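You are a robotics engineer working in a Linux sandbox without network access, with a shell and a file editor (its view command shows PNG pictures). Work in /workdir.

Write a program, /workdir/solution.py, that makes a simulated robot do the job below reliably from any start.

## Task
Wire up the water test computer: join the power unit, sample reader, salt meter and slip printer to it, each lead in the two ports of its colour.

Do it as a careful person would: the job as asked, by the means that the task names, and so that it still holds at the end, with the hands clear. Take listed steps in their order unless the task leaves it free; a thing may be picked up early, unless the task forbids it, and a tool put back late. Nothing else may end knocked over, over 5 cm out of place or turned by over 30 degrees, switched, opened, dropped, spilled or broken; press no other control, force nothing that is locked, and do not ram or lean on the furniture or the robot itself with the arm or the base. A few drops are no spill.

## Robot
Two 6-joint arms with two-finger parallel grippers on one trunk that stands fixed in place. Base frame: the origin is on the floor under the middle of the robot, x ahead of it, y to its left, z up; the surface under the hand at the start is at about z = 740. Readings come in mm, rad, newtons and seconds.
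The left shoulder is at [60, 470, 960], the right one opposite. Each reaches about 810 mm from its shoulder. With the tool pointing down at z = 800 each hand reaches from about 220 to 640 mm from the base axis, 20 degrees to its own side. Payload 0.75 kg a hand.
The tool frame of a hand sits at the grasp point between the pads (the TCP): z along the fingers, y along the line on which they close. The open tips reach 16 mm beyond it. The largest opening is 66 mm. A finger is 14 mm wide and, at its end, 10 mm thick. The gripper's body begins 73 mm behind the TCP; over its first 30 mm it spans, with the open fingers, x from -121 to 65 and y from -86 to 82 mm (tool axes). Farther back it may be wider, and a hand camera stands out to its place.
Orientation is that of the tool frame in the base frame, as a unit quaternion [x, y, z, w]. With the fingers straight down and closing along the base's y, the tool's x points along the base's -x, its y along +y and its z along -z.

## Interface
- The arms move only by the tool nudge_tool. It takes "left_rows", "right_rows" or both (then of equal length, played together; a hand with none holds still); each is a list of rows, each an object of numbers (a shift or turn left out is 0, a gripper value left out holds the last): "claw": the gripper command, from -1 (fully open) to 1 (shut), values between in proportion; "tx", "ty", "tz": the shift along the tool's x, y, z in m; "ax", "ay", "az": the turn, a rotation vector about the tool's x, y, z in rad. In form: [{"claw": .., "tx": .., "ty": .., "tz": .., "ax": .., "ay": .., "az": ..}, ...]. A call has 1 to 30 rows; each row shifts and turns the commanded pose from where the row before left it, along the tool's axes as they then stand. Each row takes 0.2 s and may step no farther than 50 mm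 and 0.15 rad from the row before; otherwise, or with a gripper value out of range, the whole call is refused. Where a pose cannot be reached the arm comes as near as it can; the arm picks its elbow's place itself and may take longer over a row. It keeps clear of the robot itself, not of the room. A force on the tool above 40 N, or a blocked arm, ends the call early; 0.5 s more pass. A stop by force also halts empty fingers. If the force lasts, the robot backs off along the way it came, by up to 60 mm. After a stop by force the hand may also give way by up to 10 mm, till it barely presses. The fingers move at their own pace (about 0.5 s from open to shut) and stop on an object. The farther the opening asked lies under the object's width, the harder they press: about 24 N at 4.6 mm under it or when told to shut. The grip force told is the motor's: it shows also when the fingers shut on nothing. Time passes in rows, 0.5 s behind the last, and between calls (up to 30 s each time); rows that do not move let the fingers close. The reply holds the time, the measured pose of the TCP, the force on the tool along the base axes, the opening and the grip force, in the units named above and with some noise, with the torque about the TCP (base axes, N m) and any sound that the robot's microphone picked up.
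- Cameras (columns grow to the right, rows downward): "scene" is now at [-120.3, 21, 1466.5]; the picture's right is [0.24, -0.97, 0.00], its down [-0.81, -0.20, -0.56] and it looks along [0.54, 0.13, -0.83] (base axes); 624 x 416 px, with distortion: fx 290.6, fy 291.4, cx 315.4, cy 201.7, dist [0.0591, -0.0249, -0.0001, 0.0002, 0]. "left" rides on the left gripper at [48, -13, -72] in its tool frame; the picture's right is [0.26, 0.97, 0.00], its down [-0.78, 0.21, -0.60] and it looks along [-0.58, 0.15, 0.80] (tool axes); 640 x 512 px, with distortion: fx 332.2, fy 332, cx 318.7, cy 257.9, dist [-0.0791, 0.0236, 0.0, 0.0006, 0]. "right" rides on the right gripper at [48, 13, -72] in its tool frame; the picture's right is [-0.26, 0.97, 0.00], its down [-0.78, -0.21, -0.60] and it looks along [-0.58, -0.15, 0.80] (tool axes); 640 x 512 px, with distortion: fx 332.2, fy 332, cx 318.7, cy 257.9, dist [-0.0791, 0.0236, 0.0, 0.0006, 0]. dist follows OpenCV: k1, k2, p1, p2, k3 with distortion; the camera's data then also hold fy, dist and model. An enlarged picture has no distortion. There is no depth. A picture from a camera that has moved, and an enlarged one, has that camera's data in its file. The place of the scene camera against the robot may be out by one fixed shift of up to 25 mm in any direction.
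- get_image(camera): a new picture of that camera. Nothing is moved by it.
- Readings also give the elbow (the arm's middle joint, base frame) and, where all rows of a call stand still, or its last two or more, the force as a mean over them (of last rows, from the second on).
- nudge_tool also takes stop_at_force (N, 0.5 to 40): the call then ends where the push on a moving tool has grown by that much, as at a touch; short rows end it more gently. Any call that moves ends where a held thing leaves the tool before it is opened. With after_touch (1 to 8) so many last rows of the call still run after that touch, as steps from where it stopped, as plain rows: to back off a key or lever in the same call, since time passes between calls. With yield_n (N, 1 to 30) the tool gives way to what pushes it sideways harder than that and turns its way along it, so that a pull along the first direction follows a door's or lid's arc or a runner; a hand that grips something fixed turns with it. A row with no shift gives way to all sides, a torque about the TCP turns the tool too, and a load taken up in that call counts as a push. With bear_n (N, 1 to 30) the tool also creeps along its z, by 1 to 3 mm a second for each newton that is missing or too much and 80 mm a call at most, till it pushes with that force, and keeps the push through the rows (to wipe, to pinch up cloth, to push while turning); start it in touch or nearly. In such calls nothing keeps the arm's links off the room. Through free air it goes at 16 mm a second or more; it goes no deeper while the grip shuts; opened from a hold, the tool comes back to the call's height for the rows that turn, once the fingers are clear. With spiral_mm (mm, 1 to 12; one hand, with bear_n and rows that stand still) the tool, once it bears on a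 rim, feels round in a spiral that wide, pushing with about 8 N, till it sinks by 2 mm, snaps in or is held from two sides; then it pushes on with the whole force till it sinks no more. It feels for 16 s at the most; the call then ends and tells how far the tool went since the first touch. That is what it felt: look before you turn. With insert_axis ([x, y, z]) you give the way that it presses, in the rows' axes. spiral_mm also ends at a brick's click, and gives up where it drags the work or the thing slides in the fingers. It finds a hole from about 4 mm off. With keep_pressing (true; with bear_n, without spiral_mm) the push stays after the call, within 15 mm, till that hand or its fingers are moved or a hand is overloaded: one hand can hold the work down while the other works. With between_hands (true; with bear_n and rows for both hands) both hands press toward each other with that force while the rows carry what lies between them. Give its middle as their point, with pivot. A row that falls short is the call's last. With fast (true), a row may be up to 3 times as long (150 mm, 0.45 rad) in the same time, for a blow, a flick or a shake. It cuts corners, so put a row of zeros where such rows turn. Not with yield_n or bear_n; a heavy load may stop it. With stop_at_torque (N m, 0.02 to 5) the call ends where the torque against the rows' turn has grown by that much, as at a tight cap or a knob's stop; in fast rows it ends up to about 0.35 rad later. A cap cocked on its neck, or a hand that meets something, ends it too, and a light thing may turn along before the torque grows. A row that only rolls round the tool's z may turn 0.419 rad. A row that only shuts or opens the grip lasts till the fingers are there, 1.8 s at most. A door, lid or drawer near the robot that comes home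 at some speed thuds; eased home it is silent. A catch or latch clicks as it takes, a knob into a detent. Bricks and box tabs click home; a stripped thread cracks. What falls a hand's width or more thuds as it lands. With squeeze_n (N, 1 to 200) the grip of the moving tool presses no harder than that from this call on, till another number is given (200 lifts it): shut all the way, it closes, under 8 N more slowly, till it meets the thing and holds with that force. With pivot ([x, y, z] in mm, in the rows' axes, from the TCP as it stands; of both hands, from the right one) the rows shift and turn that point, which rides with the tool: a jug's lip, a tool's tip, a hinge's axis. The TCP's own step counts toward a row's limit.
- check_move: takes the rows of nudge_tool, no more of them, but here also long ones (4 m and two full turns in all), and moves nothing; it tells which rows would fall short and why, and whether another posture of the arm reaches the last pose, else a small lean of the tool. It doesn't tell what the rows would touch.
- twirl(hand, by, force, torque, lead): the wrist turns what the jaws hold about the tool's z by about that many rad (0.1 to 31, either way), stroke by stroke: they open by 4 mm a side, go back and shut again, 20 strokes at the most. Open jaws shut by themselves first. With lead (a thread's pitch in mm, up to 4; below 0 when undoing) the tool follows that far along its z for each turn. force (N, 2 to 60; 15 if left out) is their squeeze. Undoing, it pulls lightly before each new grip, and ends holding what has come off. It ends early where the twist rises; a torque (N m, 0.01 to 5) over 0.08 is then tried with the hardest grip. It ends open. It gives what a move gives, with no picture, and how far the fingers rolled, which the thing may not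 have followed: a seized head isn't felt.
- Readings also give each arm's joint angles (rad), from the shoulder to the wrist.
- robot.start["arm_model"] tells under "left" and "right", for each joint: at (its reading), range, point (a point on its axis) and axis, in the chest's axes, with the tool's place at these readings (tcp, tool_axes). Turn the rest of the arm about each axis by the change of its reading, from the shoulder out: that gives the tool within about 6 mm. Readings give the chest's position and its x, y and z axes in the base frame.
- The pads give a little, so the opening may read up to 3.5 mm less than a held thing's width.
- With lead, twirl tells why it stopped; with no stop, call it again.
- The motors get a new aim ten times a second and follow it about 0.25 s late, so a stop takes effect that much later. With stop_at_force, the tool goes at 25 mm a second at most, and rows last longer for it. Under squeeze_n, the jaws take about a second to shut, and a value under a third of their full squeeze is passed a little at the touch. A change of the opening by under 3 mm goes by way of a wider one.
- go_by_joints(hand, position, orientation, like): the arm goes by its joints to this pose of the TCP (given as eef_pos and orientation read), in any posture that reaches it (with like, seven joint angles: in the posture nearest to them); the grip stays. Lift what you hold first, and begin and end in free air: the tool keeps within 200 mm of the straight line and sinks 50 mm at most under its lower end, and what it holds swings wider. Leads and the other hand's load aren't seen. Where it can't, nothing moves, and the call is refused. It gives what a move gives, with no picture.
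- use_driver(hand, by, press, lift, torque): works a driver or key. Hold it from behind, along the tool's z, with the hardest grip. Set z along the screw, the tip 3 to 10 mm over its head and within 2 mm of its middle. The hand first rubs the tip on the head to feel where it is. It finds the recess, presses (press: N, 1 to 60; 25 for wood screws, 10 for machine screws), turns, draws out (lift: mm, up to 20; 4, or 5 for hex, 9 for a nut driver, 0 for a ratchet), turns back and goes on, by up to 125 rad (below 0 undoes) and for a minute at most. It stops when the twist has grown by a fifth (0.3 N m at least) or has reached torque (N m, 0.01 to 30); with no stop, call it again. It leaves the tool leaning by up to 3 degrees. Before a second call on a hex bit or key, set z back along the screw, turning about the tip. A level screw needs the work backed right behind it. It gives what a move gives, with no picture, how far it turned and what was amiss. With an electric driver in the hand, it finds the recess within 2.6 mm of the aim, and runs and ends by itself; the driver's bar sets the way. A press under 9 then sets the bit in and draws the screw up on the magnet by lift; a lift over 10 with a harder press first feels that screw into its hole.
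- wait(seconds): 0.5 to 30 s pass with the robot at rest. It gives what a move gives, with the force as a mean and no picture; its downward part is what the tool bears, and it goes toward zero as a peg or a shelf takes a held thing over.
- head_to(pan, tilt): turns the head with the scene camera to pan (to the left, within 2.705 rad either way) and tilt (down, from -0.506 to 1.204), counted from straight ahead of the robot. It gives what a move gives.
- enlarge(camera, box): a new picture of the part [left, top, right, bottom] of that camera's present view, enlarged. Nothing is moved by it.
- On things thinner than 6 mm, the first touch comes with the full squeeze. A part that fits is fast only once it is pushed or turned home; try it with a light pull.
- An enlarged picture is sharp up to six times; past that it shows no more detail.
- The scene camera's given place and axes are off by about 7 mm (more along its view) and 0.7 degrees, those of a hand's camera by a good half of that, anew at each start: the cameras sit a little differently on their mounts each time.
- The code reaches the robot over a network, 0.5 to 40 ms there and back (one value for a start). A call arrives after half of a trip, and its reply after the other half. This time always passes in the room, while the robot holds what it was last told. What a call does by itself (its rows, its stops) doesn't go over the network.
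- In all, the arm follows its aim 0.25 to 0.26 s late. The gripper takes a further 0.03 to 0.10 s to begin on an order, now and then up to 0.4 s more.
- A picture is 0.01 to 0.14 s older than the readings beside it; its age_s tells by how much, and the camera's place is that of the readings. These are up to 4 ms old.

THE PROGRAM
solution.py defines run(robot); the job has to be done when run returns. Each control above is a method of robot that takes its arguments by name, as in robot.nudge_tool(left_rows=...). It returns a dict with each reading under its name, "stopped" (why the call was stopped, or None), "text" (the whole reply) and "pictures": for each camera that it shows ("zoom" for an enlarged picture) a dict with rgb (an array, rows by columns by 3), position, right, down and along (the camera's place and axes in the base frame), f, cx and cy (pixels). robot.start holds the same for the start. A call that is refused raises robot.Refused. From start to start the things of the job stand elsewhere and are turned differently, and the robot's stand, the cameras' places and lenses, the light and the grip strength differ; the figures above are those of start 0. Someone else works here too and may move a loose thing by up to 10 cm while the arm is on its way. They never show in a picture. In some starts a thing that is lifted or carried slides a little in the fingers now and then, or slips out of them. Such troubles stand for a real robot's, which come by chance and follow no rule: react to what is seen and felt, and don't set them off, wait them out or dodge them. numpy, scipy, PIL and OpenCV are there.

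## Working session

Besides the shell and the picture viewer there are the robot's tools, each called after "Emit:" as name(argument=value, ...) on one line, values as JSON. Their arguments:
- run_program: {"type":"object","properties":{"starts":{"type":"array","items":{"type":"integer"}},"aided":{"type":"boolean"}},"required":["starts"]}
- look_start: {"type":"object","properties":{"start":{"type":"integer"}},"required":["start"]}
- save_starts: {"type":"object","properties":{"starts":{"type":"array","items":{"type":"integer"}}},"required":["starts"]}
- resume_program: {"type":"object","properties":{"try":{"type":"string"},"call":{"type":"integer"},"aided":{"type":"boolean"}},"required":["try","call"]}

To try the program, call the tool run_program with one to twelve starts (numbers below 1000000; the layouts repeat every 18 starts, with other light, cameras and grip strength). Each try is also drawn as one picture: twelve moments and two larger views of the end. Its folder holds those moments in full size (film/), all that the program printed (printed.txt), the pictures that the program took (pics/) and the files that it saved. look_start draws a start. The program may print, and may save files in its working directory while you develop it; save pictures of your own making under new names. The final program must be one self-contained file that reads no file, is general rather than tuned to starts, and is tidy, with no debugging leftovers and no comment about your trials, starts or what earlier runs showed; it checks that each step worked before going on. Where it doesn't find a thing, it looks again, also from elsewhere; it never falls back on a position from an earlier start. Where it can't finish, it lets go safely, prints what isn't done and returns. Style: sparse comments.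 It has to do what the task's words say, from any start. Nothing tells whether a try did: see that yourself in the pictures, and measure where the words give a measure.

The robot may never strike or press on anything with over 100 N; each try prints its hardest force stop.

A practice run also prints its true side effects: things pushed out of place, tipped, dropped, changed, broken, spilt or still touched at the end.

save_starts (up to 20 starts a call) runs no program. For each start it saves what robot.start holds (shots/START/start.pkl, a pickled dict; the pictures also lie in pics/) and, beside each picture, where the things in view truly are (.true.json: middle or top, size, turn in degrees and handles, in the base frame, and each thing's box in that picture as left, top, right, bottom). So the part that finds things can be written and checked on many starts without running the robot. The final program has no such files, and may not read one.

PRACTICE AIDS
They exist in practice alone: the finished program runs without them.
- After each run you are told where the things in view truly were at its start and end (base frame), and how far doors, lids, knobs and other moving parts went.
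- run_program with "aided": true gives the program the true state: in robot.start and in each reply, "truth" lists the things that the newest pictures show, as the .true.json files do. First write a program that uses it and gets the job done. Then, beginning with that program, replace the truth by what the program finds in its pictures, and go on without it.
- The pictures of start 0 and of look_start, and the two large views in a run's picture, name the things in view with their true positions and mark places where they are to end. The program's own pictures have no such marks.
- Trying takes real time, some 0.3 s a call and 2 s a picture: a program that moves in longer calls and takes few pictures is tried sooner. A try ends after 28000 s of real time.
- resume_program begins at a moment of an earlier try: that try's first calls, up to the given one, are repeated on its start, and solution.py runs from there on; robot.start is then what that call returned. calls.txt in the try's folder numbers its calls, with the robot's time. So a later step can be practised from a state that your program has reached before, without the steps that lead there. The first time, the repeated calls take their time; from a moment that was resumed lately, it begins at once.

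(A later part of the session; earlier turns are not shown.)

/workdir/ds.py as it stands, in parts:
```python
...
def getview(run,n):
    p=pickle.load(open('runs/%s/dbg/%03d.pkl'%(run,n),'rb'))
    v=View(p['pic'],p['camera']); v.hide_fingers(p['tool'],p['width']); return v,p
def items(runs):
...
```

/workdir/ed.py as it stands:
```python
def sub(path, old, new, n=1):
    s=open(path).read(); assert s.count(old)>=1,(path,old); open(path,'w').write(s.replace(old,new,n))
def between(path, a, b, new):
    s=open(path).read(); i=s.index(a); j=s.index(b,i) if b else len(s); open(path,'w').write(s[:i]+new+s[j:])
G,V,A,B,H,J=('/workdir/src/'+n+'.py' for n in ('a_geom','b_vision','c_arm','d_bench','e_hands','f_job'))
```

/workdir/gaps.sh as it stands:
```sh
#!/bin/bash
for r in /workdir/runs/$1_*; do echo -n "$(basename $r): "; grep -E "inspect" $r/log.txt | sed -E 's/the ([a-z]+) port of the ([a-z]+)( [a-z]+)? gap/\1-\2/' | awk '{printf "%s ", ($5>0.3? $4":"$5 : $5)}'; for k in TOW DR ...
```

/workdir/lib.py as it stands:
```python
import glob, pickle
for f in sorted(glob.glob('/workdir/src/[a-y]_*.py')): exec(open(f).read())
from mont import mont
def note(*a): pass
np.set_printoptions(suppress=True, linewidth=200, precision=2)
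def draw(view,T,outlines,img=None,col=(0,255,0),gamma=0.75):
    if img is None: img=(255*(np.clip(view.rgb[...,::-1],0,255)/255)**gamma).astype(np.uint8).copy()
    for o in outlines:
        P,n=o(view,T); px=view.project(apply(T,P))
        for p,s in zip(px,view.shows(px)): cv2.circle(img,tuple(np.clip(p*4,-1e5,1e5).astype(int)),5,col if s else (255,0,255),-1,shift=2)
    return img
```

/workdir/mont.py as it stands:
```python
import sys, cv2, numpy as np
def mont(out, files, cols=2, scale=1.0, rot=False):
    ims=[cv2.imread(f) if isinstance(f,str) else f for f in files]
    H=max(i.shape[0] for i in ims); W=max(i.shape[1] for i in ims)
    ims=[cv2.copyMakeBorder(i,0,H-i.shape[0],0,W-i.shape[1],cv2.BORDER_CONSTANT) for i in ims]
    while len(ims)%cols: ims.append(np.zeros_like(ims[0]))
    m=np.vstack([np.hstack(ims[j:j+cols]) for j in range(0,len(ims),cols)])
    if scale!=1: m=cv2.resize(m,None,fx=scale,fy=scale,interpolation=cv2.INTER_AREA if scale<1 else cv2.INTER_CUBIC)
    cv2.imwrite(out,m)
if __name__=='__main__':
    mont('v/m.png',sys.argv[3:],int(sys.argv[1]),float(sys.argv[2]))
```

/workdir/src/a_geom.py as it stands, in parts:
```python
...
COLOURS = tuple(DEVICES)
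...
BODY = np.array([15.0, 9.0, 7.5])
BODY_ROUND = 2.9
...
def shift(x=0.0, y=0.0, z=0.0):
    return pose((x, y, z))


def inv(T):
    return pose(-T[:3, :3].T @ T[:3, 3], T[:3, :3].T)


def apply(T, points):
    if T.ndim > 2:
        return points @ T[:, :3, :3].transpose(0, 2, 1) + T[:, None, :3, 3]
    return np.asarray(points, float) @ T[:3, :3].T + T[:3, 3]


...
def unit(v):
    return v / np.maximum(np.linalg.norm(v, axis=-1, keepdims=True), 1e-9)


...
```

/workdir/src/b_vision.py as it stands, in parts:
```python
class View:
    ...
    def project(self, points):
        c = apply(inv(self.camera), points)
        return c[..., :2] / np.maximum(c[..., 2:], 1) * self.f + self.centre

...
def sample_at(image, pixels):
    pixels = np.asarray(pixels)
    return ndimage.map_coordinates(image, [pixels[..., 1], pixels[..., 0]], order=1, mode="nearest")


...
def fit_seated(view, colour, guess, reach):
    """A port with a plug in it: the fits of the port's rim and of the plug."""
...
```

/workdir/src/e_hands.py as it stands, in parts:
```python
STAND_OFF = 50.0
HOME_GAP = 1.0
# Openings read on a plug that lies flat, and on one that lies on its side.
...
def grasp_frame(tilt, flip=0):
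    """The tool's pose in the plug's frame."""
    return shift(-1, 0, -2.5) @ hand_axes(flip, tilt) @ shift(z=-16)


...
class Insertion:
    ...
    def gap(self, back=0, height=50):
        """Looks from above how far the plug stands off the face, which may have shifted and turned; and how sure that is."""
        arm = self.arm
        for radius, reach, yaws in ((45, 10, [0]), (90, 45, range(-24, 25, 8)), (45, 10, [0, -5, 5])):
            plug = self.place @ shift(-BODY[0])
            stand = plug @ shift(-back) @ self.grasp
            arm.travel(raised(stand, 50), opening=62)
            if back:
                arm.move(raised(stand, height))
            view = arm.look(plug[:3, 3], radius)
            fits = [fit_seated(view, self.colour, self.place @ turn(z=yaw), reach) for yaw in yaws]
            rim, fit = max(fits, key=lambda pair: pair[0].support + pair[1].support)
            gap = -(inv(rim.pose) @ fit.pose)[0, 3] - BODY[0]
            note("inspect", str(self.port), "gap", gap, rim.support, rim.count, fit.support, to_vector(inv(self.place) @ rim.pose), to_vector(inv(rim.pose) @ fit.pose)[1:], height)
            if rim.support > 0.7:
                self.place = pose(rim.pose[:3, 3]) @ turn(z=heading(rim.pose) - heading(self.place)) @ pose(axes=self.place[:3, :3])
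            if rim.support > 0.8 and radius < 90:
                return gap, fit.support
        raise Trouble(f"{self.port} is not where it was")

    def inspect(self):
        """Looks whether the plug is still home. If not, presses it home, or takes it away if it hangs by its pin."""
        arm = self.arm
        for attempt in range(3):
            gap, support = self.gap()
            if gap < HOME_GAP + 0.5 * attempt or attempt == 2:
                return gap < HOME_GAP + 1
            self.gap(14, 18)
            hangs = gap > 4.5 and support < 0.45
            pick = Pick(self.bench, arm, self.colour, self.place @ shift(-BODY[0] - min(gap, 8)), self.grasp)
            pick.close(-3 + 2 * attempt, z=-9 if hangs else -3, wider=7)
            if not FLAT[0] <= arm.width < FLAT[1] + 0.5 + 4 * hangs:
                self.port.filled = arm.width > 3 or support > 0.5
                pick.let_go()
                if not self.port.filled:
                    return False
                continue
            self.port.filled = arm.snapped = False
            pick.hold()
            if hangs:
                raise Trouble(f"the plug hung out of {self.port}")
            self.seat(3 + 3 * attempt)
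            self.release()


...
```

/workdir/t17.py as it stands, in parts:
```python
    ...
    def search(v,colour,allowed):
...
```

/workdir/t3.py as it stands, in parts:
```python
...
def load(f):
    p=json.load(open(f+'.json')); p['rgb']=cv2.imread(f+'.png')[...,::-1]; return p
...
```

Emit:
run_program(starts=[109,93,68,41,44,30])

```text
start 109: the program ran to its end; ended at 595 s after 445 calls; force stops 0; side effects: none; picture: runs/029_start109/film.png
truly, at the start (base frame, mm): blue lead middle [264.0, 435.0, 743.0]; blue plug middle [396.0, 491.0, 747.0], turned -100.0 degrees; blue plug middle [370.0, 339.0, 747.0], turned -100.0 degrees; black lead middle [285.0, 62.0, 744.0]; black plug middle [391.0, 155.0, 747.0], turned -82.0 degrees; black plug middle [418.0, 4.0, 747.0], turned -82.0 degrees; yellow lead middle [256.0, 14.0, 743.0]; yellow plug middle [397.0, 51.0, 747.0], turned -107.0 degrees; yellow plug middle [349.0, -96.0, 747.0], turned -108.0 degrees; red lead middle [287.0, -207.0, 743.0]; red plug middle [415.0, -139.0, 747.0], turned -94.0 degrees; red plug middle [403.0, -293.0, 747.0], turned -94.0 degrees; sample reader middle [549.0, 330.0, 791.0], turned -91.0 degrees; test computer middle [546.0, 98.0, 877.0], turned -92.0 degrees; salt meter middle [550.0, -128.0, 780.0], turned -94.0 degrees; power unit middle [536.0, 469.0, 783.0], turned -93.0 degrees
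truly, at the end (base frame, mm): blue lead middle [352.0, 203.0, 757.0]; blue plug middle [458.0, 331.0, 780.0], turned -91.0 degrees; blue plug middle [455.0, 69.0, 780.0], turned -92.0 degrees; black lead middle [351.0, 333.0, 758.0]; black plug middle [446.0, 473.0, 780.0], turned -92.0 degrees; black plug middle [459.0, 193.0, 780.0], turned -92.0 degrees; yellow lead middle [346.0, -125.0, 758.0]; yellow plug middle [456.0, 7.0, 780.0], turned -91.0 degrees; yellow plug middle [445.0, -271.0, 780.0], turned -96.0 degrees; red lead middle [351.0, 5.0, 758.0]; red plug middle [459.0, 131.0, 780.0], turned -91.0 degrees; red plug middle [463.0, -121.0, 780.0], turned -94.0 degrees; power unit middle [536.0, 469.0, 783.0], turned -93.0 degrees; sample reader middle [549.0, 330.0, 791.0], turned -91.0 degrees; slip printer middle [533.0, -280.0, 805.0], turned -96.0 degrees; reagent tablet box middle [300.0, 790.0, 748.0], turned 7.0 degrees
All four leads are plugged in.

start 93: the program ran to its end; ended at 594 s after 435 calls; force stops 0; side effects: none; picture: runs/029_start93/film.png
truly, at the start (base frame, mm): blue lead middle [266.0, 227.0, 743.0]; blue plug middle [381.0, 331.0, 747.0], turned -68.0 degrees; blue plug middle [385.0, 180.0, 747.0], turned -74.0 degrees; black lead middle [346.0, 78.0, 743.0]; black plug middle [473.0, 142.0, 747.0], turned -95.0 degrees; black plug middle [457.0, -11.0, 747.0], turned -96.0 degrees; yellow lead middle [287.0, -94.0, 743.0]; yellow plug middle [378.0, 18.0, 748.0], turned -71.0 degrees; yellow plug middle [427.0, -128.0, 747.0], turned -71.0 degrees; red lead middle [316.0, -420.0, 743.0]; red plug middle [398.0, -300.0, 747.0], turned -67.0 degrees; red plug middle [459.0, -442.0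, 747.0], turned -67.0 degrees; test computer middle [581.0, -49.0, 877.0], turned -92.0 degrees; salt meter middle [605.0, -272.0, 780.0], turned -90.0 degrees; slip printer middle [599.0, -426.0, 805.0], turned -92.0 degrees; sample reader middle [592.0, 191.0, 791.0], turned -90.0 degrees
truly, at the end (base frame, mm): blue lead middle [392.0, 62.0, 757.0]; blue plug middle [502.0, 192.0, 780.0], turned -90.0 degrees; blue plug middle [489.0, -77.0, 780.0], turned -92.0 degrees; black lead middle [401.0, 188.0, 757.0]; black plug middle [513.0, 327.0, 779.0], turned -87.0 degrees; black plug middle [494.0, 47.0, 780.0], turned -92.0 degrees; yellow lead middle [398.0, -280.0, 757.0]; yellow plug middle [490.0, -139.0, 780.0], turned -92.0 degrees; yellow plug middle [511.0, -421.0, 780.0], turned -93.0 degrees; red lead middle [397.0, -147.0, 758.0]; red plug middle [494.0, -15.0, 780.0], turned -92.0 degrees; red plug middle [517.0, -272.0, 780.0], turned -90.0 degrees; reagent tablet box middle [350.0, 640.0, 748.0], turned 7.0 degrees; slip printer middle [599.0, -426.0, 805.0], turned -93.0 degrees; white mailer right inner wall middle [369.0, 757.0, 741.0], turned to 0.0 degrees (shut 90.0, open 0.0); white mailer right wall top middle [369.0, 789.0, 741.0], turned to 0.0 degrees (shut 90.0, open 0.0)
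truly, parts that move: white mailer right inner wall turns from 90 (shut) to 0 (open) degrees: 0 at the start, 0 to 0 on the way, 0 at the end; white mailer right wall top turns from 90 (shut) to 0 (open) degrees: 0 at the start, 0 to 0 on the way, 0 at the end
All four leads are plugged in.

start 68: the program ran to its end; ended at 659 s after 506 calls; force stops 1, the hardest at 40 N; side effects: none; picture: runs/029_start68/film.png
truly, at the start (base frame, mm): blue lead middle [302.0, 380.0, 743.0]; blue plug middle [406.0, 479.0, 747.0], turned -79.0 degrees; blue plug middle [435.0, 327.0, 747.0], turned -79.0 degrees; black lead middle [268.0, 113.0, 744.0]; black plug middle [391.0, 185.0, 747.0], turned -91.0 degrees; black plug middle [386.0, 31.0, 747.0], turned -95.0 degrees; yellow lead middle [323.0, 18.0, 743.0]; yellow plug middle [442.0, 100.0, 747.0], turned -88.0 degrees; yellow plug middle [449.0, -54.0, 747.0], turned -87.0 degrees; red lead middle [308.0, -292.0, 743.0]; red plug middle [378.0, -165.0, 747.0], turned -61.0 degrees; red plug middle [453.0, -300.0, 747.0], turned -61.0 degrees; sample reader middle [600.0, 347.0, 791.0], turned -86.0 degrees; salt meter middle [590.0, -124.0, 780.0], turned -89.0 degrees; test computer middle [597.0, 102.0, 877.0], turned -93.0 degrees; power unit middle [597.0, 512.0, 783.0], turned -81.0 degrees
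truly, at the end (base frame, mm): blue lead middle [402.0, 211.0, 757.0]; blue plug middle [510.0, 340.0, 780.0], turned -86.0 degrees; blue plug middle [505.0, 76.0, 780.0], turned -94.0 degrees; black lead middle [410.0, 344.0, 759.0]; black plug middle [508.0, 498.0, 780.0], turned -80.0 degrees; black plug middle [512.0, 200.0, 780.0], turned -93.0 degrees; yellow lead middle [410.0, -130.0, 758.0]; yellow plug middle [503.0, 14.0, 780.0], turned -93.0 degrees; yellow plug middle [517.0, -276.0, 780.0], turned -90.0 degrees; red lead middle [400.0, 7.0, 758.0]; red plug middle [511.0, 138.0, 780.0], turned -93.0 degrees; red plug middle [502.0, -125.0, 780.0], turned -89.0 degrees; power unit middle [597.0, 512.0, 783.0], turned -81.0 degrees; sample reader middle [600.0, 347.0, 791.0], turned -86.0 degrees; reagent tablet box middle [350.0, 790.0, 748.0], turned 7.0 degrees; slip printer middle [605.0, -276.0, 805.0], turned -90.0 degrees
truly, parts that move: white mailer right inner wall turns from 90 (shut) to 0 (open) degrees: 0 at the start, 0 to 0 on the way, 0 at the end
Trouble: the fingers did not close cleanly on the black plug.
All four leads are plugged in.

start 41: the program ran to its end; ended at 592 s after 444 calls; force stops 3, the hardest at 40 N; side effects: none; picture: runs/029_start41/film.png
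truly, at the start (base frame, mm): blue lead middle [267.0, 357.0, 743.0]; blue plug middle [382.0, 443.0, 747.0], turned -86.0 degrees; blue plug middle [392.0, 289.0, 747.0], turned -86.0 degrees; black lead middle [336.0, 257.0, 743.0]; black plug middle [479.0, 265.0, 747.0], turned -120.0 degrees; black plug middle [403.0, 131.0, 747.0], turned -120.0 degrees; yellow lead middle [298.0, -73.0, 743.0]; yellow plug middle [404.0, 25.0, 747.0], turned -80.0 degrees; yellow plug middle [432.0, -127.0, 747.0], turned -80.0 degrees; red lead middle [306.0, -280.0, 743.0]; red plug middle [414.0, -183.0, 747.0], turned -80.0 degrees; red plug middle [440.0, -335.0, 747.0], turned -80.0 degrees; test computer middle [598.0, 47.0, 877.0], turned -88.0 degrees; salt meter middle [595.0, -179.0, 780.0], turned -91.0 degrees; slip printer middle [581.0, -333.0, 805.0], turned -91.0 degrees; sample reader middle [605.0, 288.0, 791.0], turned -90.0 degrees
truly, at the end (base frame, mm): blue lead middle [409.0, 151.0, 756.0]; blue plug middle [514.0, 288.0, 779.0], turned -90.0 degrees; blue plug middle [508.0, 13.0, 780.0], turned -88.0 degrees; black lead middle [396.0, 272.0, 756.0]; black plug middle [488.0, 423.0, 780.0], turned -82.0 degrees; black plug middle [504.0, 137.0, 780.0], turned -88.0 degrees; yellow lead middle [399.0, -186.0, 758.0]; yellow plug middle [512.0, -49.0, 780.0], turned -88.0 degrees; yellow plug middle [492.0, -330.0, 780.0], turned -91.0 degrees; red lead middle [398.0, -54.0, 757.0]; red plug middle [508.0, 75.0, 779.0], turned -87.0 degrees; red plug middle [507.0, -177.0, 780.0], turned -91.0 degrees; reagent tablet box middle [350.0, 740.0, 748.0], turned 7.0 degrees; power unit middle [578.0, 435.0, 783.0], turned -82.0 degrees; slip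 printer middle [581.0, -333.0, 805.0], turned -91.0 degrees; sample reader middle [605.0, 288.0, 791.0], turned -90.0 degrees
All four leads are plugged in.

start 44: the program ran to its end; ended at 565 s after 392 calls; force stops 2, the hardest at 40 N; side effects: none; picture: runs/029_start44/film.png
truly, at the start (base frame, mm): blue lead middle [206.0, 247.0, 743.0]; blue plug middle [334.0, 309.0, 747.0], turned -97.0 degrees; blue plug middle [316.0, 156.0, 747.0], turned -97.0 degrees; black lead middle [285.0, 191.0, 743.0]; black plug middle [428.0, 194.0, 747.0], turned -121.0 degrees; black plug middle [348.0, 62.0, 747.0], turned -121.0 degrees; yellow lead middle [244.0, -139.0, 743.0]; yellow plug middle [341.0, -31.0, 747.0], turned -74.0 degrees; yellow plug middle [382.0, -180.0, 747.0], turned -74.0 degrees; red lead middle [171.0, -227.0, 741.0]; red plug middle [289.0, -142.0, 748.0], turned -87.0 degrees; red plug middle [297.0, -296.0, 747.0], turned -87.0 degrees; salt meter middle [529.0, -227.0, 780.0], turned -88.0 degrees; test computer middle [548.0, -1.0, 877.0], turned -88.0 degrees; sample reader middle [555.0, 238.0, 791.0], turned -90.0 degrees; slip printer middle [549.0, -381.0, 805.0], turned -84.0 degrees
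truly, at the end (base frame, mm): blue lead middle [359.0, 103.0, 755.0]; blue plug middle [464.0, 238.0, 779.0], turned -90.0 degrees; blue plug middle [459.0, -35.0, 779.0], turned -88.0 degrees; black lead middle [356.0, 221.0, 757.0]; black plug middle [457.0, 381.0, 780.0], turned -68.0 degrees; black plug middle [454.0, 88.0, 780.0], turned -88.0 degrees; yellow lead middle [362.0, -247.0, 759.0]; yellow plug middle [463.0, -98.0, 780.0], turned -86.0 degrees; yellow plug middle [461.0, -390.0, 780.0], turned -84.0 degrees; red lead middle [342.0, -102.0, 756.0]; red plug middle [459.0, 27.0, 780.0], turned -88.0 degrees; red plug middle [441.0, -230.0, 780.0], turned -88.0 degrees; reagent tablet box middle [300.0, 690.0, 748.0], turned 7.0 degrees; power unit middle [541.0, 414.0, 783.0], turned -68.0 degrees; slip printer middle [549.0, -381.0, 805.0], turned -84.0 degrees; salt meter middle [529.0, -227.0, 780.0], turned -88.0 degrees
truly, parts that move: white mailer right inner wall turns from 90 (shut) to 0 (open) degrees: 0 at the start, 0 to 0 on the way, 0 at the end
Trouble: the black plug lies otherwise than it seemed.
All four leads are plugged in.

start 30: the program ran to its end; ended at 540 s after 403 calls; force stops 2, the hardest at 40 N; side effects: none; picture: runs/029_start30/film.png
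truly, at the start (base frame, mm): blue lead middle [219.0, 165.0, 741.0]; blue plug middle [339.0, 241.0, 747.0], turned -90.0 degrees; blue plug middle [338.0, 87.0, 747.0], turned -90.0 degrees; black lead middle [295.0, 118.0, 743.0]; black plug middle [440.0, 115.0, 747.0], turned -124.0 degrees; black plug middle [351.0, -12.0, 747.0], turned -122.0 degrees; yellow lead middle [290.0, -139.0, 744.0]; yellow plug middle [427.0, -94.0, 747.0], turned -104.0 degrees; yellow plug middle [389.0, -244.0, 747.0], turned -104.0 degrees; red lead middle [308.0, -279.0, 743.0]; red plug middle [415.0, -179.0, 747.0], turned -80.0 degrees; red plug middle [441.0, -331.0, 747.0], turned -80.0 degrees; salt meter middle [591.0, -265.0, 780.0], turned -91.0 degrees; sample reader middle [600.0, 195.0, 791.0], turned -90.0 degrees; test computer middle [599.0, -48.0, 877.0], turned -88.0 degrees; slip printer middle [605.0, -426.0, 805.0], turned -90.0 degrees
truly, at the end (base frame, mm): blue lead middle [409.0, 55.0, 757.0]; blue plug middle [510.0, 195.0, 780.0], turned -90.0 degrees; blue plug middle [510.0, -83.0, 780.0], turned -88.0 degrees; black lead middle [404.0, 185.0, 757.0]; black plug middle [502.0, 340.0, 780.0], turned -80.0 degrees; black plug middle [503.0, 42.0, 780.0], turned -90.0 degrees; yellow lead middle [412.0, -286.0, 760.0]; yellow plug middle [515.0, -145.0, 780.0], turned -87.0 degrees; yellow plug middle [517.0, -426.0, 780.0], turned -90.0 degrees; red lead middle [396.0, -145.0, 757.0]; red plug middle [510.0, -21.0, 780.0], turned -88.0 degrees; red plug middle [503.0, -264.0, 780.0], turned -91.0 degrees; reagent tablet box middle [350.0, 640.0, 748.0], turned 7.0 degrees; slip printer middle [605.0, -426.0, 805.0], turned -90.0 degrees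; white mailer right inner wall middle [369.0, 758.0, 741.0], turned to 0.0 degrees (shut 90.0, open 0.0); power unit middle [591.0, 356.0, 783.0], turned -80.0 degrees
truly, parts that move: white mailer right inner wall turns from 90 (shut) to 0 (open) degrees: 0 at the start, 0 to 0 on the way, 0 at the end
All four leads are plugged in.
```

```bash
cd /workdir; ./gaps.sh 029; grep -E "inspect.*black port of the comp" runs/029_start30/log.txt runs/028_start28/log.txt | cut -c1-200; grep -E "ports|MOVED" runs/029_start44/log.txt | cut -c1-260; grep -n -A14 "plan the black port of the power" runs/029_start44/log.txt | grep -E "plan|port " | cut -c1-150; python3 - <<'E'
import json,glob
for s in (8,):
  for f in glob.glob(f'/workdir/shots/{s}/pics/*.true.json'):
    d=json.load(open(f)); d=d if isinstance(d,list) else d.get('things',d)
    for t in d:
        if 'power' in str(t.get('name')): print(t)
E
```

```text
029_start109: 0.08 -0.56 -0.59 -1.41 -0.68 -0.93 -0.63 -0.61 | TOW 1 | DRAW 4 
029_start30: -0.10 -0.63 -1.24 -0.79 -0.75 -0.57 -0.62 -0.72 | TOW 1 | DRAW 3 
029_start41: -0.60 0.19 -1.03 -0.27 -0.97 -0.32 -0.46 -0.27 | TOW 1 | DRAW 2 
029_start44: -0.86 0.23 -0.97 -0.39 -0.13 -0.19 -0.61 -0.17 | DRAW 1 
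029_start68: -0.36 -0.54 -0.65 -0.59 -0.49 -1.04 -0.61 -0.52 | TOW 10 | DRAW 3 
029_start93: -2.07 -0.50 -0.64 red-computer:0.44 -0.60 -0.48 -0.47 -0.86 | DRAW 4 
runs/029_start30/log.txt:#383 p79 inspect the black port of the computer gap -0.10 0.99 51 0.47 [0.9 1.0 1.3 0.0 -0.5 1.1] [1.9 -0.0 0.0 0.0 0.0] 50
runs/028_start28/log.txt:#462 p89 inspect the black port of the computer gap -0.35 0.99 53 0.55 [-1.7 -0.6 0.8 0.0 -0.6 0.5] [-0.3 0.0 0.0 -0.0 -0.0] 50
#24 p0 ports (<482 378 780 y0>, <483 78 780 y0>, <492 228 780 y0>, <489 -47 779 y0>, <469 -245 780 y0>, <486 15 780 y0>, <490 -408 780 y0>, <492 -110 780 y0>)
178:#232 p48 plan the black port of the power unit <440 183 747 y-30> left tilt 20.00 cost 8.73 spot None 
184-#241 p49 plan the blue port of the computer <324 102 747 y-30> left tilt 0.00 cost 22.17 spot <292 138 747 y18> wish
185-#241 p49 not moved the blue port of the computer 25.19
186:#242 p49 plan the black port of the power unit <444 188 747 y-37> left tilt 20.00 cost 116.00 spot None 
193-#254 p54 port [3.4 -0.7 2.5 0.0 -0.3 0.5] 1.00 38
194-#254 p54 port [2.5 -0.5 2.5 0.0 0.1 -6.0] 0.91 39
195-#254 p54 port [9.7 0.4 0.8 -0.0 0.3 9.9] 0.88 39
196-#256 p55 port [1.9 25.4 25.3 -0.0 0.2 0.4] 0.00 114
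197-#256 p55 port [-11.9 22.9 26.5 0.0 0.3 -14.2] 0.00 113
198-#256 p55 port [4.1 25.8 25.2 -0.0 0.0 13.7] 0.17 114
199-#258 p56 port [5.5 -1.7 1.7 -0.0 0.1 -0.2] 0.92 100
```

```bash
cd /workdir && head -c 900 shots/8/pics/*scene*.true.json; echo; cat layouts.py | head -30; python3 mont.py 3 0.8 runs/029_start30/dbg/079.jpg runs/028_start28/dbg/089.jpg runs/029_start30/dbg/081.jpg; grep inspect runs/029_start30/log.txt | cut -c1-70
```

```text
{"time_s": 0.0, "things": [{"name": "blue lead", "centre": [206.0, 247.0, 743.0], "corners": [[150.0, 199.0, 741.0], [294.0, 159.0, 747.0], [312.0, 312.0, 747.0], [167.0, 309.0, 742.0]], "top_z": 748.0, "box": [140, 238, 209, 281]}, {"name": "blue plug", "centre": [334.0, 309.0, 747.0], "size": [18.0, 15.0, 49.0], "yaw": -97.0, "tilt": 90, "foot_top_z": [740.0, 755.0], "box": [142, 228, 152, 246]}, {"name": "blue plug", "centre": [316.0, 156.0, 747.0], "size": [18.0, 15.0, 49.0], "yaw": -97.0, "tilt": 90, "foot_top_z": [740.0, 755.0], "box": [205, 221, 213, 238]}, {"name": "black lead", "centre": [285.0, 191.0, 743.0], "corners": [[214.0, 171.0, 742.0], [328.0, 74.0, 747.0], [409.0, 206.0, 747.0], [280.0, 265.0, 742.0]], "top_z": 748.0, "box": [164, 205, 240, 270]}, {"name": "black plug", "centre": [428.0, 194.0, 747.0], "size": [18.0, 15.0, 50.0], "yaw": -121.0, "tilt": 90, "foot_top_z"
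from lib import *
import json
DEV={'black':'power unit','blue':'sample reader','red':'salt meter','yellow':'slip printer'}
def load(s):
    T={}
    for f in glob.glob(f'shots/{s}/pics/*.true.json'):
        for t in json.load(open(f))['things']: T.setdefault(t['name'],{})[tuple(t['centre'])]=t
    P=lambda t: pose(t['centre'])@turn(z=t['yaw']+90)
    C=P(list(T['test computer'].values())[0]); C[2,3]=780
    ports={};plugs={}
    for c,o,d in (('black',93,390),('red',31,-222),('blue',-31,240),('yellow',-93,-375)):
        D=P(list(T[DEV[c]].values())[0])@shift(-75) if DEV[c] in T else pose((C[0,3]-80,C[1,3]+d,0)); D[2,3]=780
        ports[c]=sorted([C@shift(-75,o),D],key=lambda T:T[1,3])
        plugs[c]=sorted((P(t)@shift(-4) for t in T[c+' plug'].values()),key=lambda T:T[1,3])
    return ports,plugs,T
if __name__=='__main__':
    BGR=dict(black=(30,30,30),blue=(255,80,0),red=(0,0,230),yellow=(0,190,220))
    ims=[]
    for s in range(18):
        ports,plugs,T=load(s)
        im=np.full((190,470,3),235,np.uint8); px=lambda p:(int((620-p[1])*0.4),int((620-p[0])*0.4))
        for c in COLOURS:
            for P in ports[c]: cv2.circle(im,px(P[:3,3]),5,BGR[c],-1)
            for P in plugs[c]: cv2.arrowedLine(im,px(apply(P,[-25,0,0])),px(apply(P,[25,0,0])),BGR[c],3,tipLength=.3)
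            if len(plugs[c])==2:
                a,b=plugs[c]; L=T.get(c+' lead')
                if L:
                    k=list(L.values())[0]['corners']; 
                    mid=np.mean(sorted(k,key=lambda q:q[0])[:2],0)
                    q=np.array([apply(a,[-25,0,0]),apply(a,[-230,0,0]),apply(b,[-230,0,0]),apply(b,[-25,0,0])])
#383 p79 inspect the black port of the computer gap -0.10 0.99 51 0.47
#385 p80 inspect the blue port of the sample reader gap -0.63 0.99 41 
#387 p81 inspect the black port of the power unit gap -1.24 1.00 52 0.
#391 p82 inspect the red port of the computer gap -0.79 0.99 51 0.69 [
#393 p83 inspect the blue port of the computer gap -0.75 0.99 52 0.71 
#395 p84 inspect the yellow port of the computer gap -0.57 0.99 42 0.5
#397 p85 inspect the red port of the salt meter gap -0.62 1.00 48 0.61
#399 p86 inspect the yellow port of the slip printer gap -0.72 0.99 41
```

View /workdir/v/m.png

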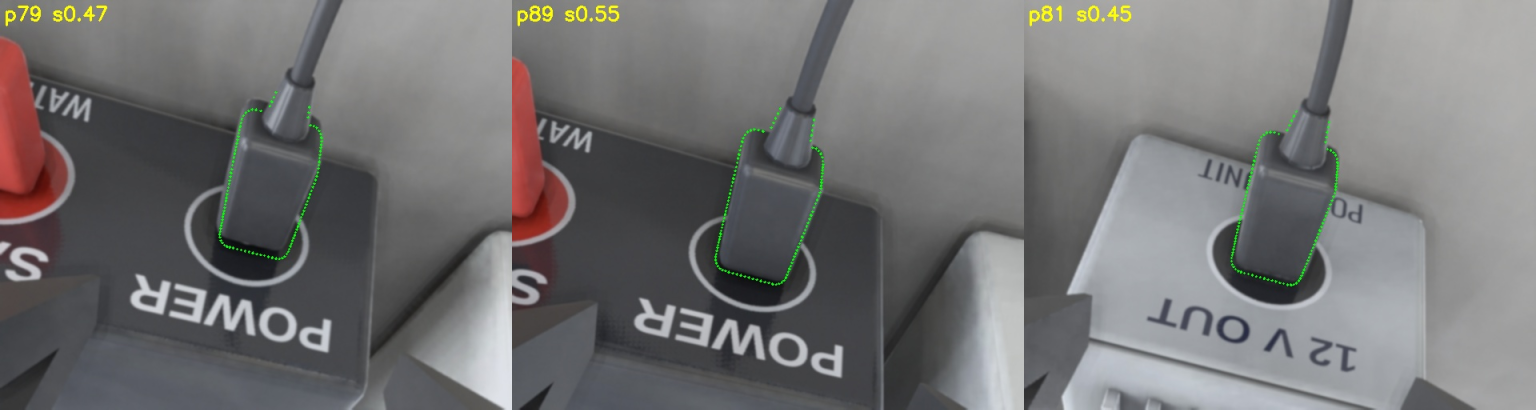

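```bash
cd /workdir && cat > t42.py <<'E'
from ds import *
import os,sys
def insp(runs):
    for run in runs:
        tilts={}
        for l in open(f'runs/{run}/log.txt'):
            w=l.split()
            if l.startswith('#') and w[2]=='plan' and 'spot None' in l: tilts[w[4],w[8]]=float(re.search(r'tilt (\S+)',l)[1])
            if l.startswith('#') and w[2]=='inspect' and w[-1]=='50': yield run,int(w[1][1:]),w[4],w[8],tilts[w[4],w[8]],float(re.search(r'gap (\S+)',l)[1])
def port_of(run,n,col,tilt):
    v,p=getview(run,n)
    plug=p['tool'].copy(); plug[2,3]-=50; plug=plug@inv(grasp_frame(tilt))
    rim,fit=fit_seated(v,col,plug@shift(15),10)
    return v,rim,fit
if __name__=='__main__':
    runs=sorted(os.path.basename(d) for d in glob.glob('runs/02[489]_*'))
    out=[]
    for run,n,col,dev,tilt,gap in insp(runs):
        v,rim,fit=port_of(run,n,col,tilt)
        xs=np.arange(-14,8,0.1); P=np.array([[[x,y,7.5] for y in np.arange(-4,4.1,1)] for x in xs])
        prof=np.stack([sample_at(v.rgb[...,k],v.project(apply(rim.pose,P))).mean(1) for k in range(3)],-1)
        out.append(dict(run=run,n=n,col=col,dev=dev,gap=gap,prof=prof,rim=rim.pose,plug=fit.pose,s=(rim.support,fit.support),tilt=tilt))
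    pickle.dump(out,open('insp.pkl','wb')); print(len(out))
E
time python3 t42.py; cat > t43.py <<'E'
from ds import *
D=pickle.load(open('insp.pkl','rb')); cols=[]
for c in COLOURS:
    rows=[np.repeat(np.repeat((255*(np.clip(d['prof'][None,:,::-1],0,255)/255)**.6).astype(np.uint8),12,0),1,1) for d in sorted((d for d in D if d['col']==c),key=lambda d:(d['dev']=='computer',d['gap']))]
    im=np.vstack(rows); im[::4,140]=(0,255,0); cols.append(cv2.resize(im,None,fx=1.6,fy=1,interpolation=cv2.INTER_NEAREST))
mont('v/m.png',cols,4,1)
E
python3 t43.py
```

```text
96
real	0m16.142s
user	0m15.735s
sys	0m0.434s
```

View /workdir/v/m.png

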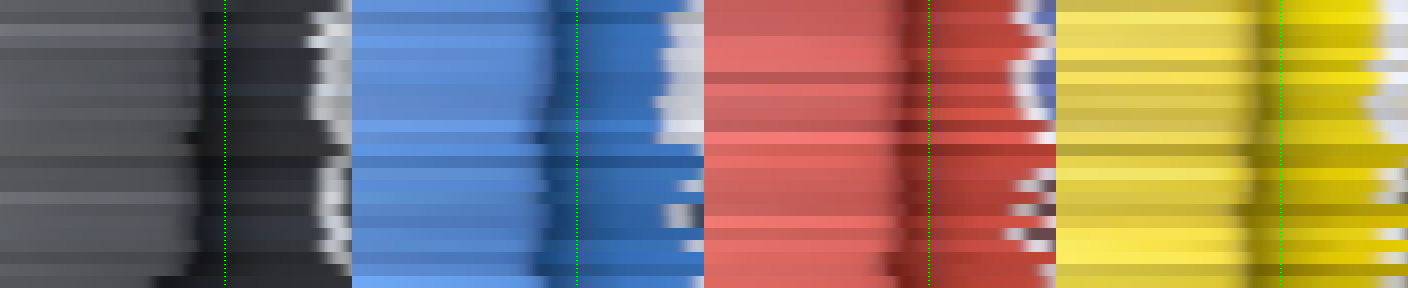

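```bash
cd /workdir && cat > t44.py <<'E'
from t42 import *
def front_gap(view, port):
    """How far a seated plug stands off the face: its rounded front edge is lighter than the port behind it."""
    sight = unit(apply(inv(port), view.camera[:3, 3]) * [1, 0, 1])
    edge = [-BODY_ROUND, 0, BODY[2] - BODY_ROUND] + BODY_ROUND * np.cross([0, 1, 0], sight)
    gaps = np.arange(-2, 12, 0.1)
    points = edge + np.array([[(-gap, y, 0) for y in range(-4, 5)] for gap in gaps])
    rise = ndimage.gaussian_filter1d(np.log(sample_at(view.grey, view.project(apply(port, points))).mean(1) + 10), 4, order=1)
    return gaps[np.argmax(rise)], rise.max()*10
D=pickle.load(open('insp.pkl','rb'))
for c in COLOURS:
    o=[]
    for d in D:
        if d['col']!=c: continue
        v,p=getview(d['run'],d['n']); g,r=front_gap(v,d['rim']); o.append((g,d['gap'],r,d['run'][9:],d['dev'][:4]))
    print(c,' '.join('%.1f/%.1f'%x[:2] for x in sorted(o)),'| rise %.2f'%min(x[2] for x in o),[x[3:] for x in sorted(o)[-3:]])
E
python3 t44.py
```

```text
black 0.1/-1.0 0.1/-1.0 0.1/-1.0 0.1/-1.0 0.1/-1.0 0.1/-0.9 0.1/-0.9 0.2/-1.2 0.2/-1.0 0.2/-0.9 0.2/-0.9 0.3/-2.1 0.3/-1.0 0.3/-0.9 0.3/-0.8 0.3/-0.8 0.4/-1.0 0.5/-1.4 0.5/-0.8 0.6/-0.8 0.6/-0.6 0.9/-0.3 1.0/-0.6 2.7/-0.1 | rise 0.53 [('28', 'comp'), ('93', 'powe'), ('30', 'comp')]
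blue 0.1/-0.7 0.1/-0.5 0.2/-0.6 0.2/-0.6 0.2/-0.6 0.3/-0.7 0.4/-0.6 0.4/-0.6 0.4/-0.6 0.4/-0.5 0.4/0.3 0.5/-0.8 0.5/-0.7 0.5/-0.5 0.5/-0.5 0.6/-0.6 0.6/-0.6 0.7/-0.3 0.9/-0.4 1.0/-0.4 1.0/-0.1 1.1/-0.2 1.1/-0.1 1.4/0.2 | rise 0.39 [('67', 'samp'), ('38', 'samp'), ('44', 'samp')]
red 0.2/-0.8 0.3/-0.8 0.3/-0.8 0.3/-0.6 0.3/-0.6 0.3/-0.6 0.4/-0.7 0.4/-0.7 0.4/-0.6 0.4/-0.6 0.4/-0.5 0.4/-0.5 0.4/-0.5 0.4/0.4 0.5/-0.7 0.5/-0.6 0.5/-0.6 0.5/-0.5 0.6/-0.6 0.6/-0.5 0.6/-0.4 0.8/-0.7 0.8/-0.4 1.1/0.2 | rise 0.30 [('34', 'salt'), ('44', 'comp'), ('41', 'comp')]
yellow 0.2/-0.6 0.2/-0.6 0.2/-0.6 0.3/-0.7 0.3/-0.6 0.3/-0.6 0.3/-0.5 0.3/-0.5 0.3/-0.5 0.3/0.1 0.4/-0.7 0.4/-0.6 0.4/-0.6 0.5/-0.3 0.5/-0.2 0.6/-0.4 0.6/-0.3 0.6/-0.2 0.6/-0.2 0.7/-0.8 0.7/-0.2 0.7/0.7 0.8/-0.4 1.2/-0.9 | rise 0.20 [('115', 'comp'), ('68', 'comp'), ('93', 'slip')]
```

```bash
cd /workdir && grep -E "plan|seat|snap|pop" runs/029_start30/log.txt | sed 's/the //g' | cut -c1-90 | grep -A22 "plan black port of computer.*None" | head -24; grep -l pop runs/*/log.txt | tr '\n' ' '; python3 - <<'E'
import glob,re,numpy as np
S={}
for f in glob.glob('/workdir/runs/02[489]_*/log.txt'):
    seq=[]
    for l in list(open(f))+['#0 p0 plan the x']:
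        w=l.split()
        if len(w)<3: continue
        if w[2]=='plan':
            if seq and seq[-1][1]:
                k=[s[1] for s in seq].index(True)
                if k: S.setdefault(col,[]).append((seq[-1][0]-seq[k-1][0],seq[-1][0]-seq[k][0]))
            col=w[4]; seq=[]
        if w[2]=='seat': seq.append((float(w[3][1:]),w[-1]=='True'))
for c,v in S.items(): v=np.array(v); print('\n',c,'final-before',np.sort(v[:,0]).round(1),'final-snap',np.sort(v[:,1]).round(1))
E
```

```text
runs/013_start9/log.txt runs/018_start37/log.txt runs/018_start43/log.txt runs/021_start63/log.txt runs/021_start69/log.txt runs/022_start87/log.txt runs/023_start96/log.txt runs/024_start110/log.txt runs/026_start96/log.txt runs/026_start97/log.txt 
 red final-before [0.5 1.6 1.7 1.9 1.9 2.  2.  2.1 2.3 2.3 2.4 2.4 2.7 2.8 2.9 3.  3.1 3.2
 3.2 3.3 3.3 3.7 3.9 3.9 4.1 4.2 4.3 4.4 4.4 4.5 4.7 4.9 4.9] final-snap [0.1 0.1 0.1 0.1 0.2 0.2 0.2 0.2 0.3 0.4 0.4 0.4 0.5 0.6 0.7 0.8 0.8 0.8
 0.8 0.8 0.9 1.  1.2 1.3 1.3 1.4 1.5 1.6 1.6 1.7 1.8 1.8 2.1]

 blue final-before [1.3 1.3 1.6 1.8 1.8 1.9 1.9 2.1 2.1 2.3 2.4 2.5 2.5 2.6 2.7 2.8 2.8 2.9
 3.  3.1 3.1 3.3 3.3 3.4 3.5 3.7 3.8 4.  4.3 4.4 4.5] final-snap [-0.1  0.   0.1  0.1  0.1  0.1  0.2  0.2  0.3  0.3  0.3  0.3  0.4  0.4
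  0.4  0.5  0.5  0.5  0.5  0.8  0.8  0.8  0.9  0.9  1.   1.2  1.3  1.3
  1.5  1.5  1.8]

 black final-before [1.5 1.7 1.8 1.8 1.9 1.9 2.  2.1 2.2 2.3 2.5 2.5 2.5 2.7 2.9 2.9 3.1 3.1
 3.3 3.5 3.7 3.7 3.8 3.9 4.1 4.1 4.2 4.2 4.5 4.6 5. ] final-snap [0.2 0.2 0.2 0.2 0.2 0.2 0.2 0.2 0.2 0.2 0.2 0.2 0.3 0.3 0.3 0.3 0.3 0.5
 0.6 0.9 0.9 0.9 1.  1.  1.  1.  1.  1.1 1.2 1.3 1.6]

 yellow final-before [1.3 1.6 1.7 2.  2.  2.1 2.2 2.3 2.3 2.3 2.4 2.4 2.7 2.7 2.7 2.8 2.9 3.
 3.  3.  3.3 3.4 3.4 3.5 3.6 3.7 3.9 4.1 4.2 4.3 4.3 4.3 4.3 4.7 4.7 4.8] final-snap [-0.1 -0.1  0.   0.   0.1  0.1  0.1  0.2  0.2  0.3  0.3  0.3  0.3  0.3
  0.3  0.3  0.3  0.4  0.4  0.4  0.5  0.7  0.8  0.8  1.   1.   1.1  1.1
  1.2  1.2  1.4  1.6  1.6  1.6  1.8  1.8]
```

```bash
cd /workdir && for f in runs/02[1-7]_*/log.txt; do awk -v f=$f '/ inspect / && $NF!=18 {for(i=1;i<=NF;i++) if($i=="gap") g=$(i+1); if (g>1.0) {printf "\n%s %s %s gap %s:", substr(f,6,12),$1,$5,g; on=1} else on=0; next} on&&/ seat /{printf " %s%s", $4, ($NF=="True"?"*":"")} on&&/pop/{printf " POP"} / plan /{on=0}' $f; done; echo; grep -B4 -A2 pop runs/026_start9[67]/log.txt | cut -c1-140 | sed 's/runs.026_//; s/log.txt//' | head -40; grep -A16 -E "plan the black port of the computer.*None" runs/029_start30/log.txt | tail -1; grep -E " (plan|seat) " runs/029_start30/log.txt | sed 's/the //g' | cut -c1-70 | grep -A9 "black port of comp"|tail -12
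```

```text
021_start59/ #490 yellow gap 1.46: [12.9 [13.1 [12.9 [13.3
021_start69/ #1314 blue gap 2.61: [7.8 [9.0 [9.0 [9.1 [9.1
021_start73/ #1059 yellow gap 1.18:
021_start73/ #1118 yellow gap 3.86:
021_start73/ #1177 yellow gap 4.34:
021_start75/ #589 black gap 1.55: [9.9 [10.7 [10.8 [11.0
021_start79/ #632 blue gap 1.08: [8.8 [9.2 [9.6
021_start79/ #649 yellow gap 1.40: [12.0 [13.0 [13.3 [13.4
022_start80/ #369 blue gap 1.76: [7.5 [8.5 [8.8
022_start87/ #757 yellow gap 1.07: [12.6 [12.9 [13.0
022_start87/ #770 red gap 2.93:
022_start87/ #772 red gap 3.48:
022_start87/ #774 red gap 9.21:
022_start87/ #778 black gap 2.36:
022_start87/ #780 black gap 3.64:
022_start87/ #782 black gap 2.58: [8.9 [10.1 [10.6 [10.8 [10.8
022_start87/ #803 red gap 3.10:
022_start87/ #805 red gap 2.04:
022_start87/ #852 red gap 2.30:
022_start87/ #854 red gap 3.44:
022_start87/ #856 red gap 8.18:
022_start87/ #868 red gap 1.20: [12.9 [13.0 [13.6
022_start87/ #925 red gap 2.89:
022_start87/ #927 red gap 3.37:
022_start87/ #929 red gap 8.07:
024_start110 #652 blue gap 2.39:
024_start110 #661 blue gap 4.96: POP
024_start110 #670 blue gap 12.41:
024_start110 #684 yellow gap 1.13: [12.5 [12.8 [12.9
024_start110 #695 yellow gap 1.04:
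024_start110 #738 blue gap 6.33:
024_start110 #759 yellow gap 1.07: [12.1 [12.7 [12.9
024_start112 #442 blue gap 1.13: [8.1 [8.9 [8.8
026_start96/ #265 red gap 7.41:
026_start96/ #275 blue gap 6.17:
026_start96/ #289 yellow gap 3.11: [10.6 [12.8 [13.1 [12.9
027_start108 #312 red gap 6.11: [9.4 [9.7 [10.1 [11.8 [14.0 [14.2
027_start108 #331 blue gap 4.85: [4.5 [6.9 [9.3 [9.4 [9.5
027_start108 #351 red gap 2.05: [12.3 [14.4 [14.6 [14.7
027_start108 #368 yellow gap 1.45: [13.1 [14.5 [14.8 [17.6 [19.2
027_start110 #406 red gap 3.11:
027_start110 #408 red gap 2.73:
027_start110 #410 red gap 2.61:
start96/-#219 p43 inspect the blue port of the sample reader gap -0.85 1.00 52 0.62 [-1.0 -1.8 -0.6 -0.0 -0.3 -0.1] [-0.1 -0
start96/-#221 p43 miss [1.5 -0.8 0.7]
start96/-#222 p43 grip -3 0 16.90
start96/-#222 p43 TEST pull the blue port of the sample reader 9
start96/:#223 p43 !! ['heard: pop']
start96/-#229 p44 inspect the red port of the salt meter gap -0.37 0.97 47 0.55 [-0.1 -2.5 1.5 -0.0 -0.3 -0.5] [-0.0 -0.0 -0
start96/-#231 p45 inspect the red port of the salt meter gap -0.32 0.99 51 0.56 [-0.9 1.4 -0.7 -0.0 -0.2 0.1] [0.0 -0.0 -0.0
--
start96/-#243 p47 inspect the red port of the computer gap -0.38 0.99 50 0.66 [-1.0 -1.2 -0.9 0.0 -0.4 -0.1] [-0.3 -0.1 0.0 
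start96/-#245 p47 miss [0.1 0.1 0.1]
start96/-#246 p47 grip -3 0 17.00
start96/-#246 p47 TEST pull the red port of the computer 12
start96/:#247 p47 !! ['heard: pop']
start96/-#253 p48 inspect the yellow port of the slip printer gap -0.54 0.99 41 0.47 [-0.7 -2.8 0.9 -0.0 -0.5 -0.8] [0.1 0.0
start96/-#255 p49 inspect the yellow port of the slip printer gap -0.78 0.98 41 0.51 [-0.1 1.3 -0.2 -0.0 -0.4 0.1] [0.2 -0.1
--
start97/-#319 p57 inspect the blue port of the sample reader gap -0.71 0.99 50 0.71 [-1.0 -2.1 -0.3 -0.0 -0.5 -0.1] [-0.2 -0
start97/-#321 p57 miss [0.7 0.6 -0.1]
start97/-#322 p57 grip -3 0 17.10
start97/-#322 p57 TEST pull the blue port of the sample reader 9
start97/:#323 p57 !! ['heard: pop']
start97/-#329 p58 inspect the red port of the computer gap -0.56 0.99 48 0.78 [0.7 3.1 1.1 0.0 -0.4 0.7] [-0.0 -0.1 0.0 -0.0
start97/-#331 p59 inspect the red port of the computer gap -0.53 0.99 47 0.79 [0.0 -0.3 0.2 0.0 -0.4 0.0] [0.0 -0.1 0.0 0.0 
#222 p48 held [0.7 0.1 -0.4 -0.0 -0.3 -0.1] 0.86 50 0.78
#203 p40 plan black port of computer <342 -15 747 y-33> left tilt 32.0
#223 p48 seat [8.3 0.4 -1.9] [-23.9 26.3 7.2] False
#224 p48 seat [9.2 0.6 -1.9] [-25.1 26.7 8.7] False
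#225 p48 seat [12.8 0.7 -2.2] [-23.0 25.8 7.2] True
#226 p48 seat [13.0 0.8 -2.3] [-1.5 -0.3 3.9] True
#234 p48 plan blue port of computer <366 46 747 y-33> left tilt 14.00 
#263 p52 plan black port of power unit <436 112 747 y-53> left tilt 26
#284 p60 seat [8.8 0.5 -2.2] [-21.7 6.1 6.6] False
#285 p60 seat [11.5 0.8 -2.3] [-20.1 7.0 7.0] False
#286 p60 seat [13.1 0.8 -2.5] [-22.8 6.9 7.2] True
```

```bash
cd /workdir && python3 - <<'E'
from ed import *
open(V,'a').write('''

def front_gap(view, port):
    """How far a plug stands off its port, from its front edge, which is lighter than the port behind it."""
    sight = unit(apply(inv(port), view.camera[:3, 3]) * [1, 0, 1])
    edge = [-BODY_ROUND, 0, BODY[2] - BODY_ROUND] + BODY_ROUND * np.cross([0, 1, 0], sight)
    gaps = np.arange(-2, 12, 0.1)
    points = edge + np.array([[(-gap, y, 0) for y in range(-4, 5)] for gap in gaps])
    shade = np.log(sample_at(view.grey, view.project(apply(port, points))).mean(1) + 10)
    return gaps[np.argmax(ndimage.gaussian_filter1d(shade, 4, order=1))]
''')
sub(H,'''            gap = -(inv(rim.pose) @ fit.pose)[0, 3] - BODY[0]
''','''            gap = max(front_gap(view, rim.pose), -(inv(rim.pose) @ fit.pose)[0, 3] - BODY[0])
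''')
sub(H,'''            if gap < HOME_GAP + 0.5 * attempt or attempt == 2:
                return gap < HOME_GAP + 1
''','''            if gap < HOME_GAP + 0.25 * attempt or attempt == 2:
                return gap < HOME_GAP + 0.5
''')
sub(H,'HOME_GAP = 1.0','HOME_GAP = 0.95')
E
sed -i 's/\$5>0.3/$5>0.9/' gaps.sh
cat > t45.py <<'E'
from t42 import *
runs=sorted(os.path.basename(d) for d in glob.glob('runs/02[2467]_*'))
o=[]
for run in runs:
  try:
    for run,n,col,dev,tilt,gap in insp([run]):
        v,rim,fit=port_of(run,n,col,tilt)
        if rim.support<.8: continue
        g=front_gap(v,rim.pose)
        if max(g,gap)>.9: print(run,n,col,dev,'old %.1f front %.1f'%(gap,g),'%.2f'%fit.support)
        else: o.append(g)
  except Exception as e: print(run,repr(e))
print(len(o),np.percentile(o,[0,10,50,90]))
E
python3 t45.py 2>&1 | awk '{printf "%s; ", $0} NR%2==0{print ""}'
```

```text
026_start96 44 red salt old -0.4 front 0.9 0.57; 026_start96 50 red computer old 7.4 front 6.6 0.14; 
026_start96 52 blue sample old 6.2 front 5.6 0.20; 026_start96 54 red salt old 0.9 front 1.9 0.57; 
026_start96 55 yellow slip old 3.1 front 3.2 0.50; 026_start96 58 red salt old 0.8 front 2.0 0.59; 
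027_start108 63 red computer old 6.1 front 7.0 0.68; 027_start108 66 blue sample old 4.8 front 4.8 0.68; 
027_start108 69 red salt old 2.0 front 2.8 0.69; 027_start108 72 yellow slip old 1.4 front 2.3 0.32; 
19 [0.1 0.1 0.4 0.7]; 
```

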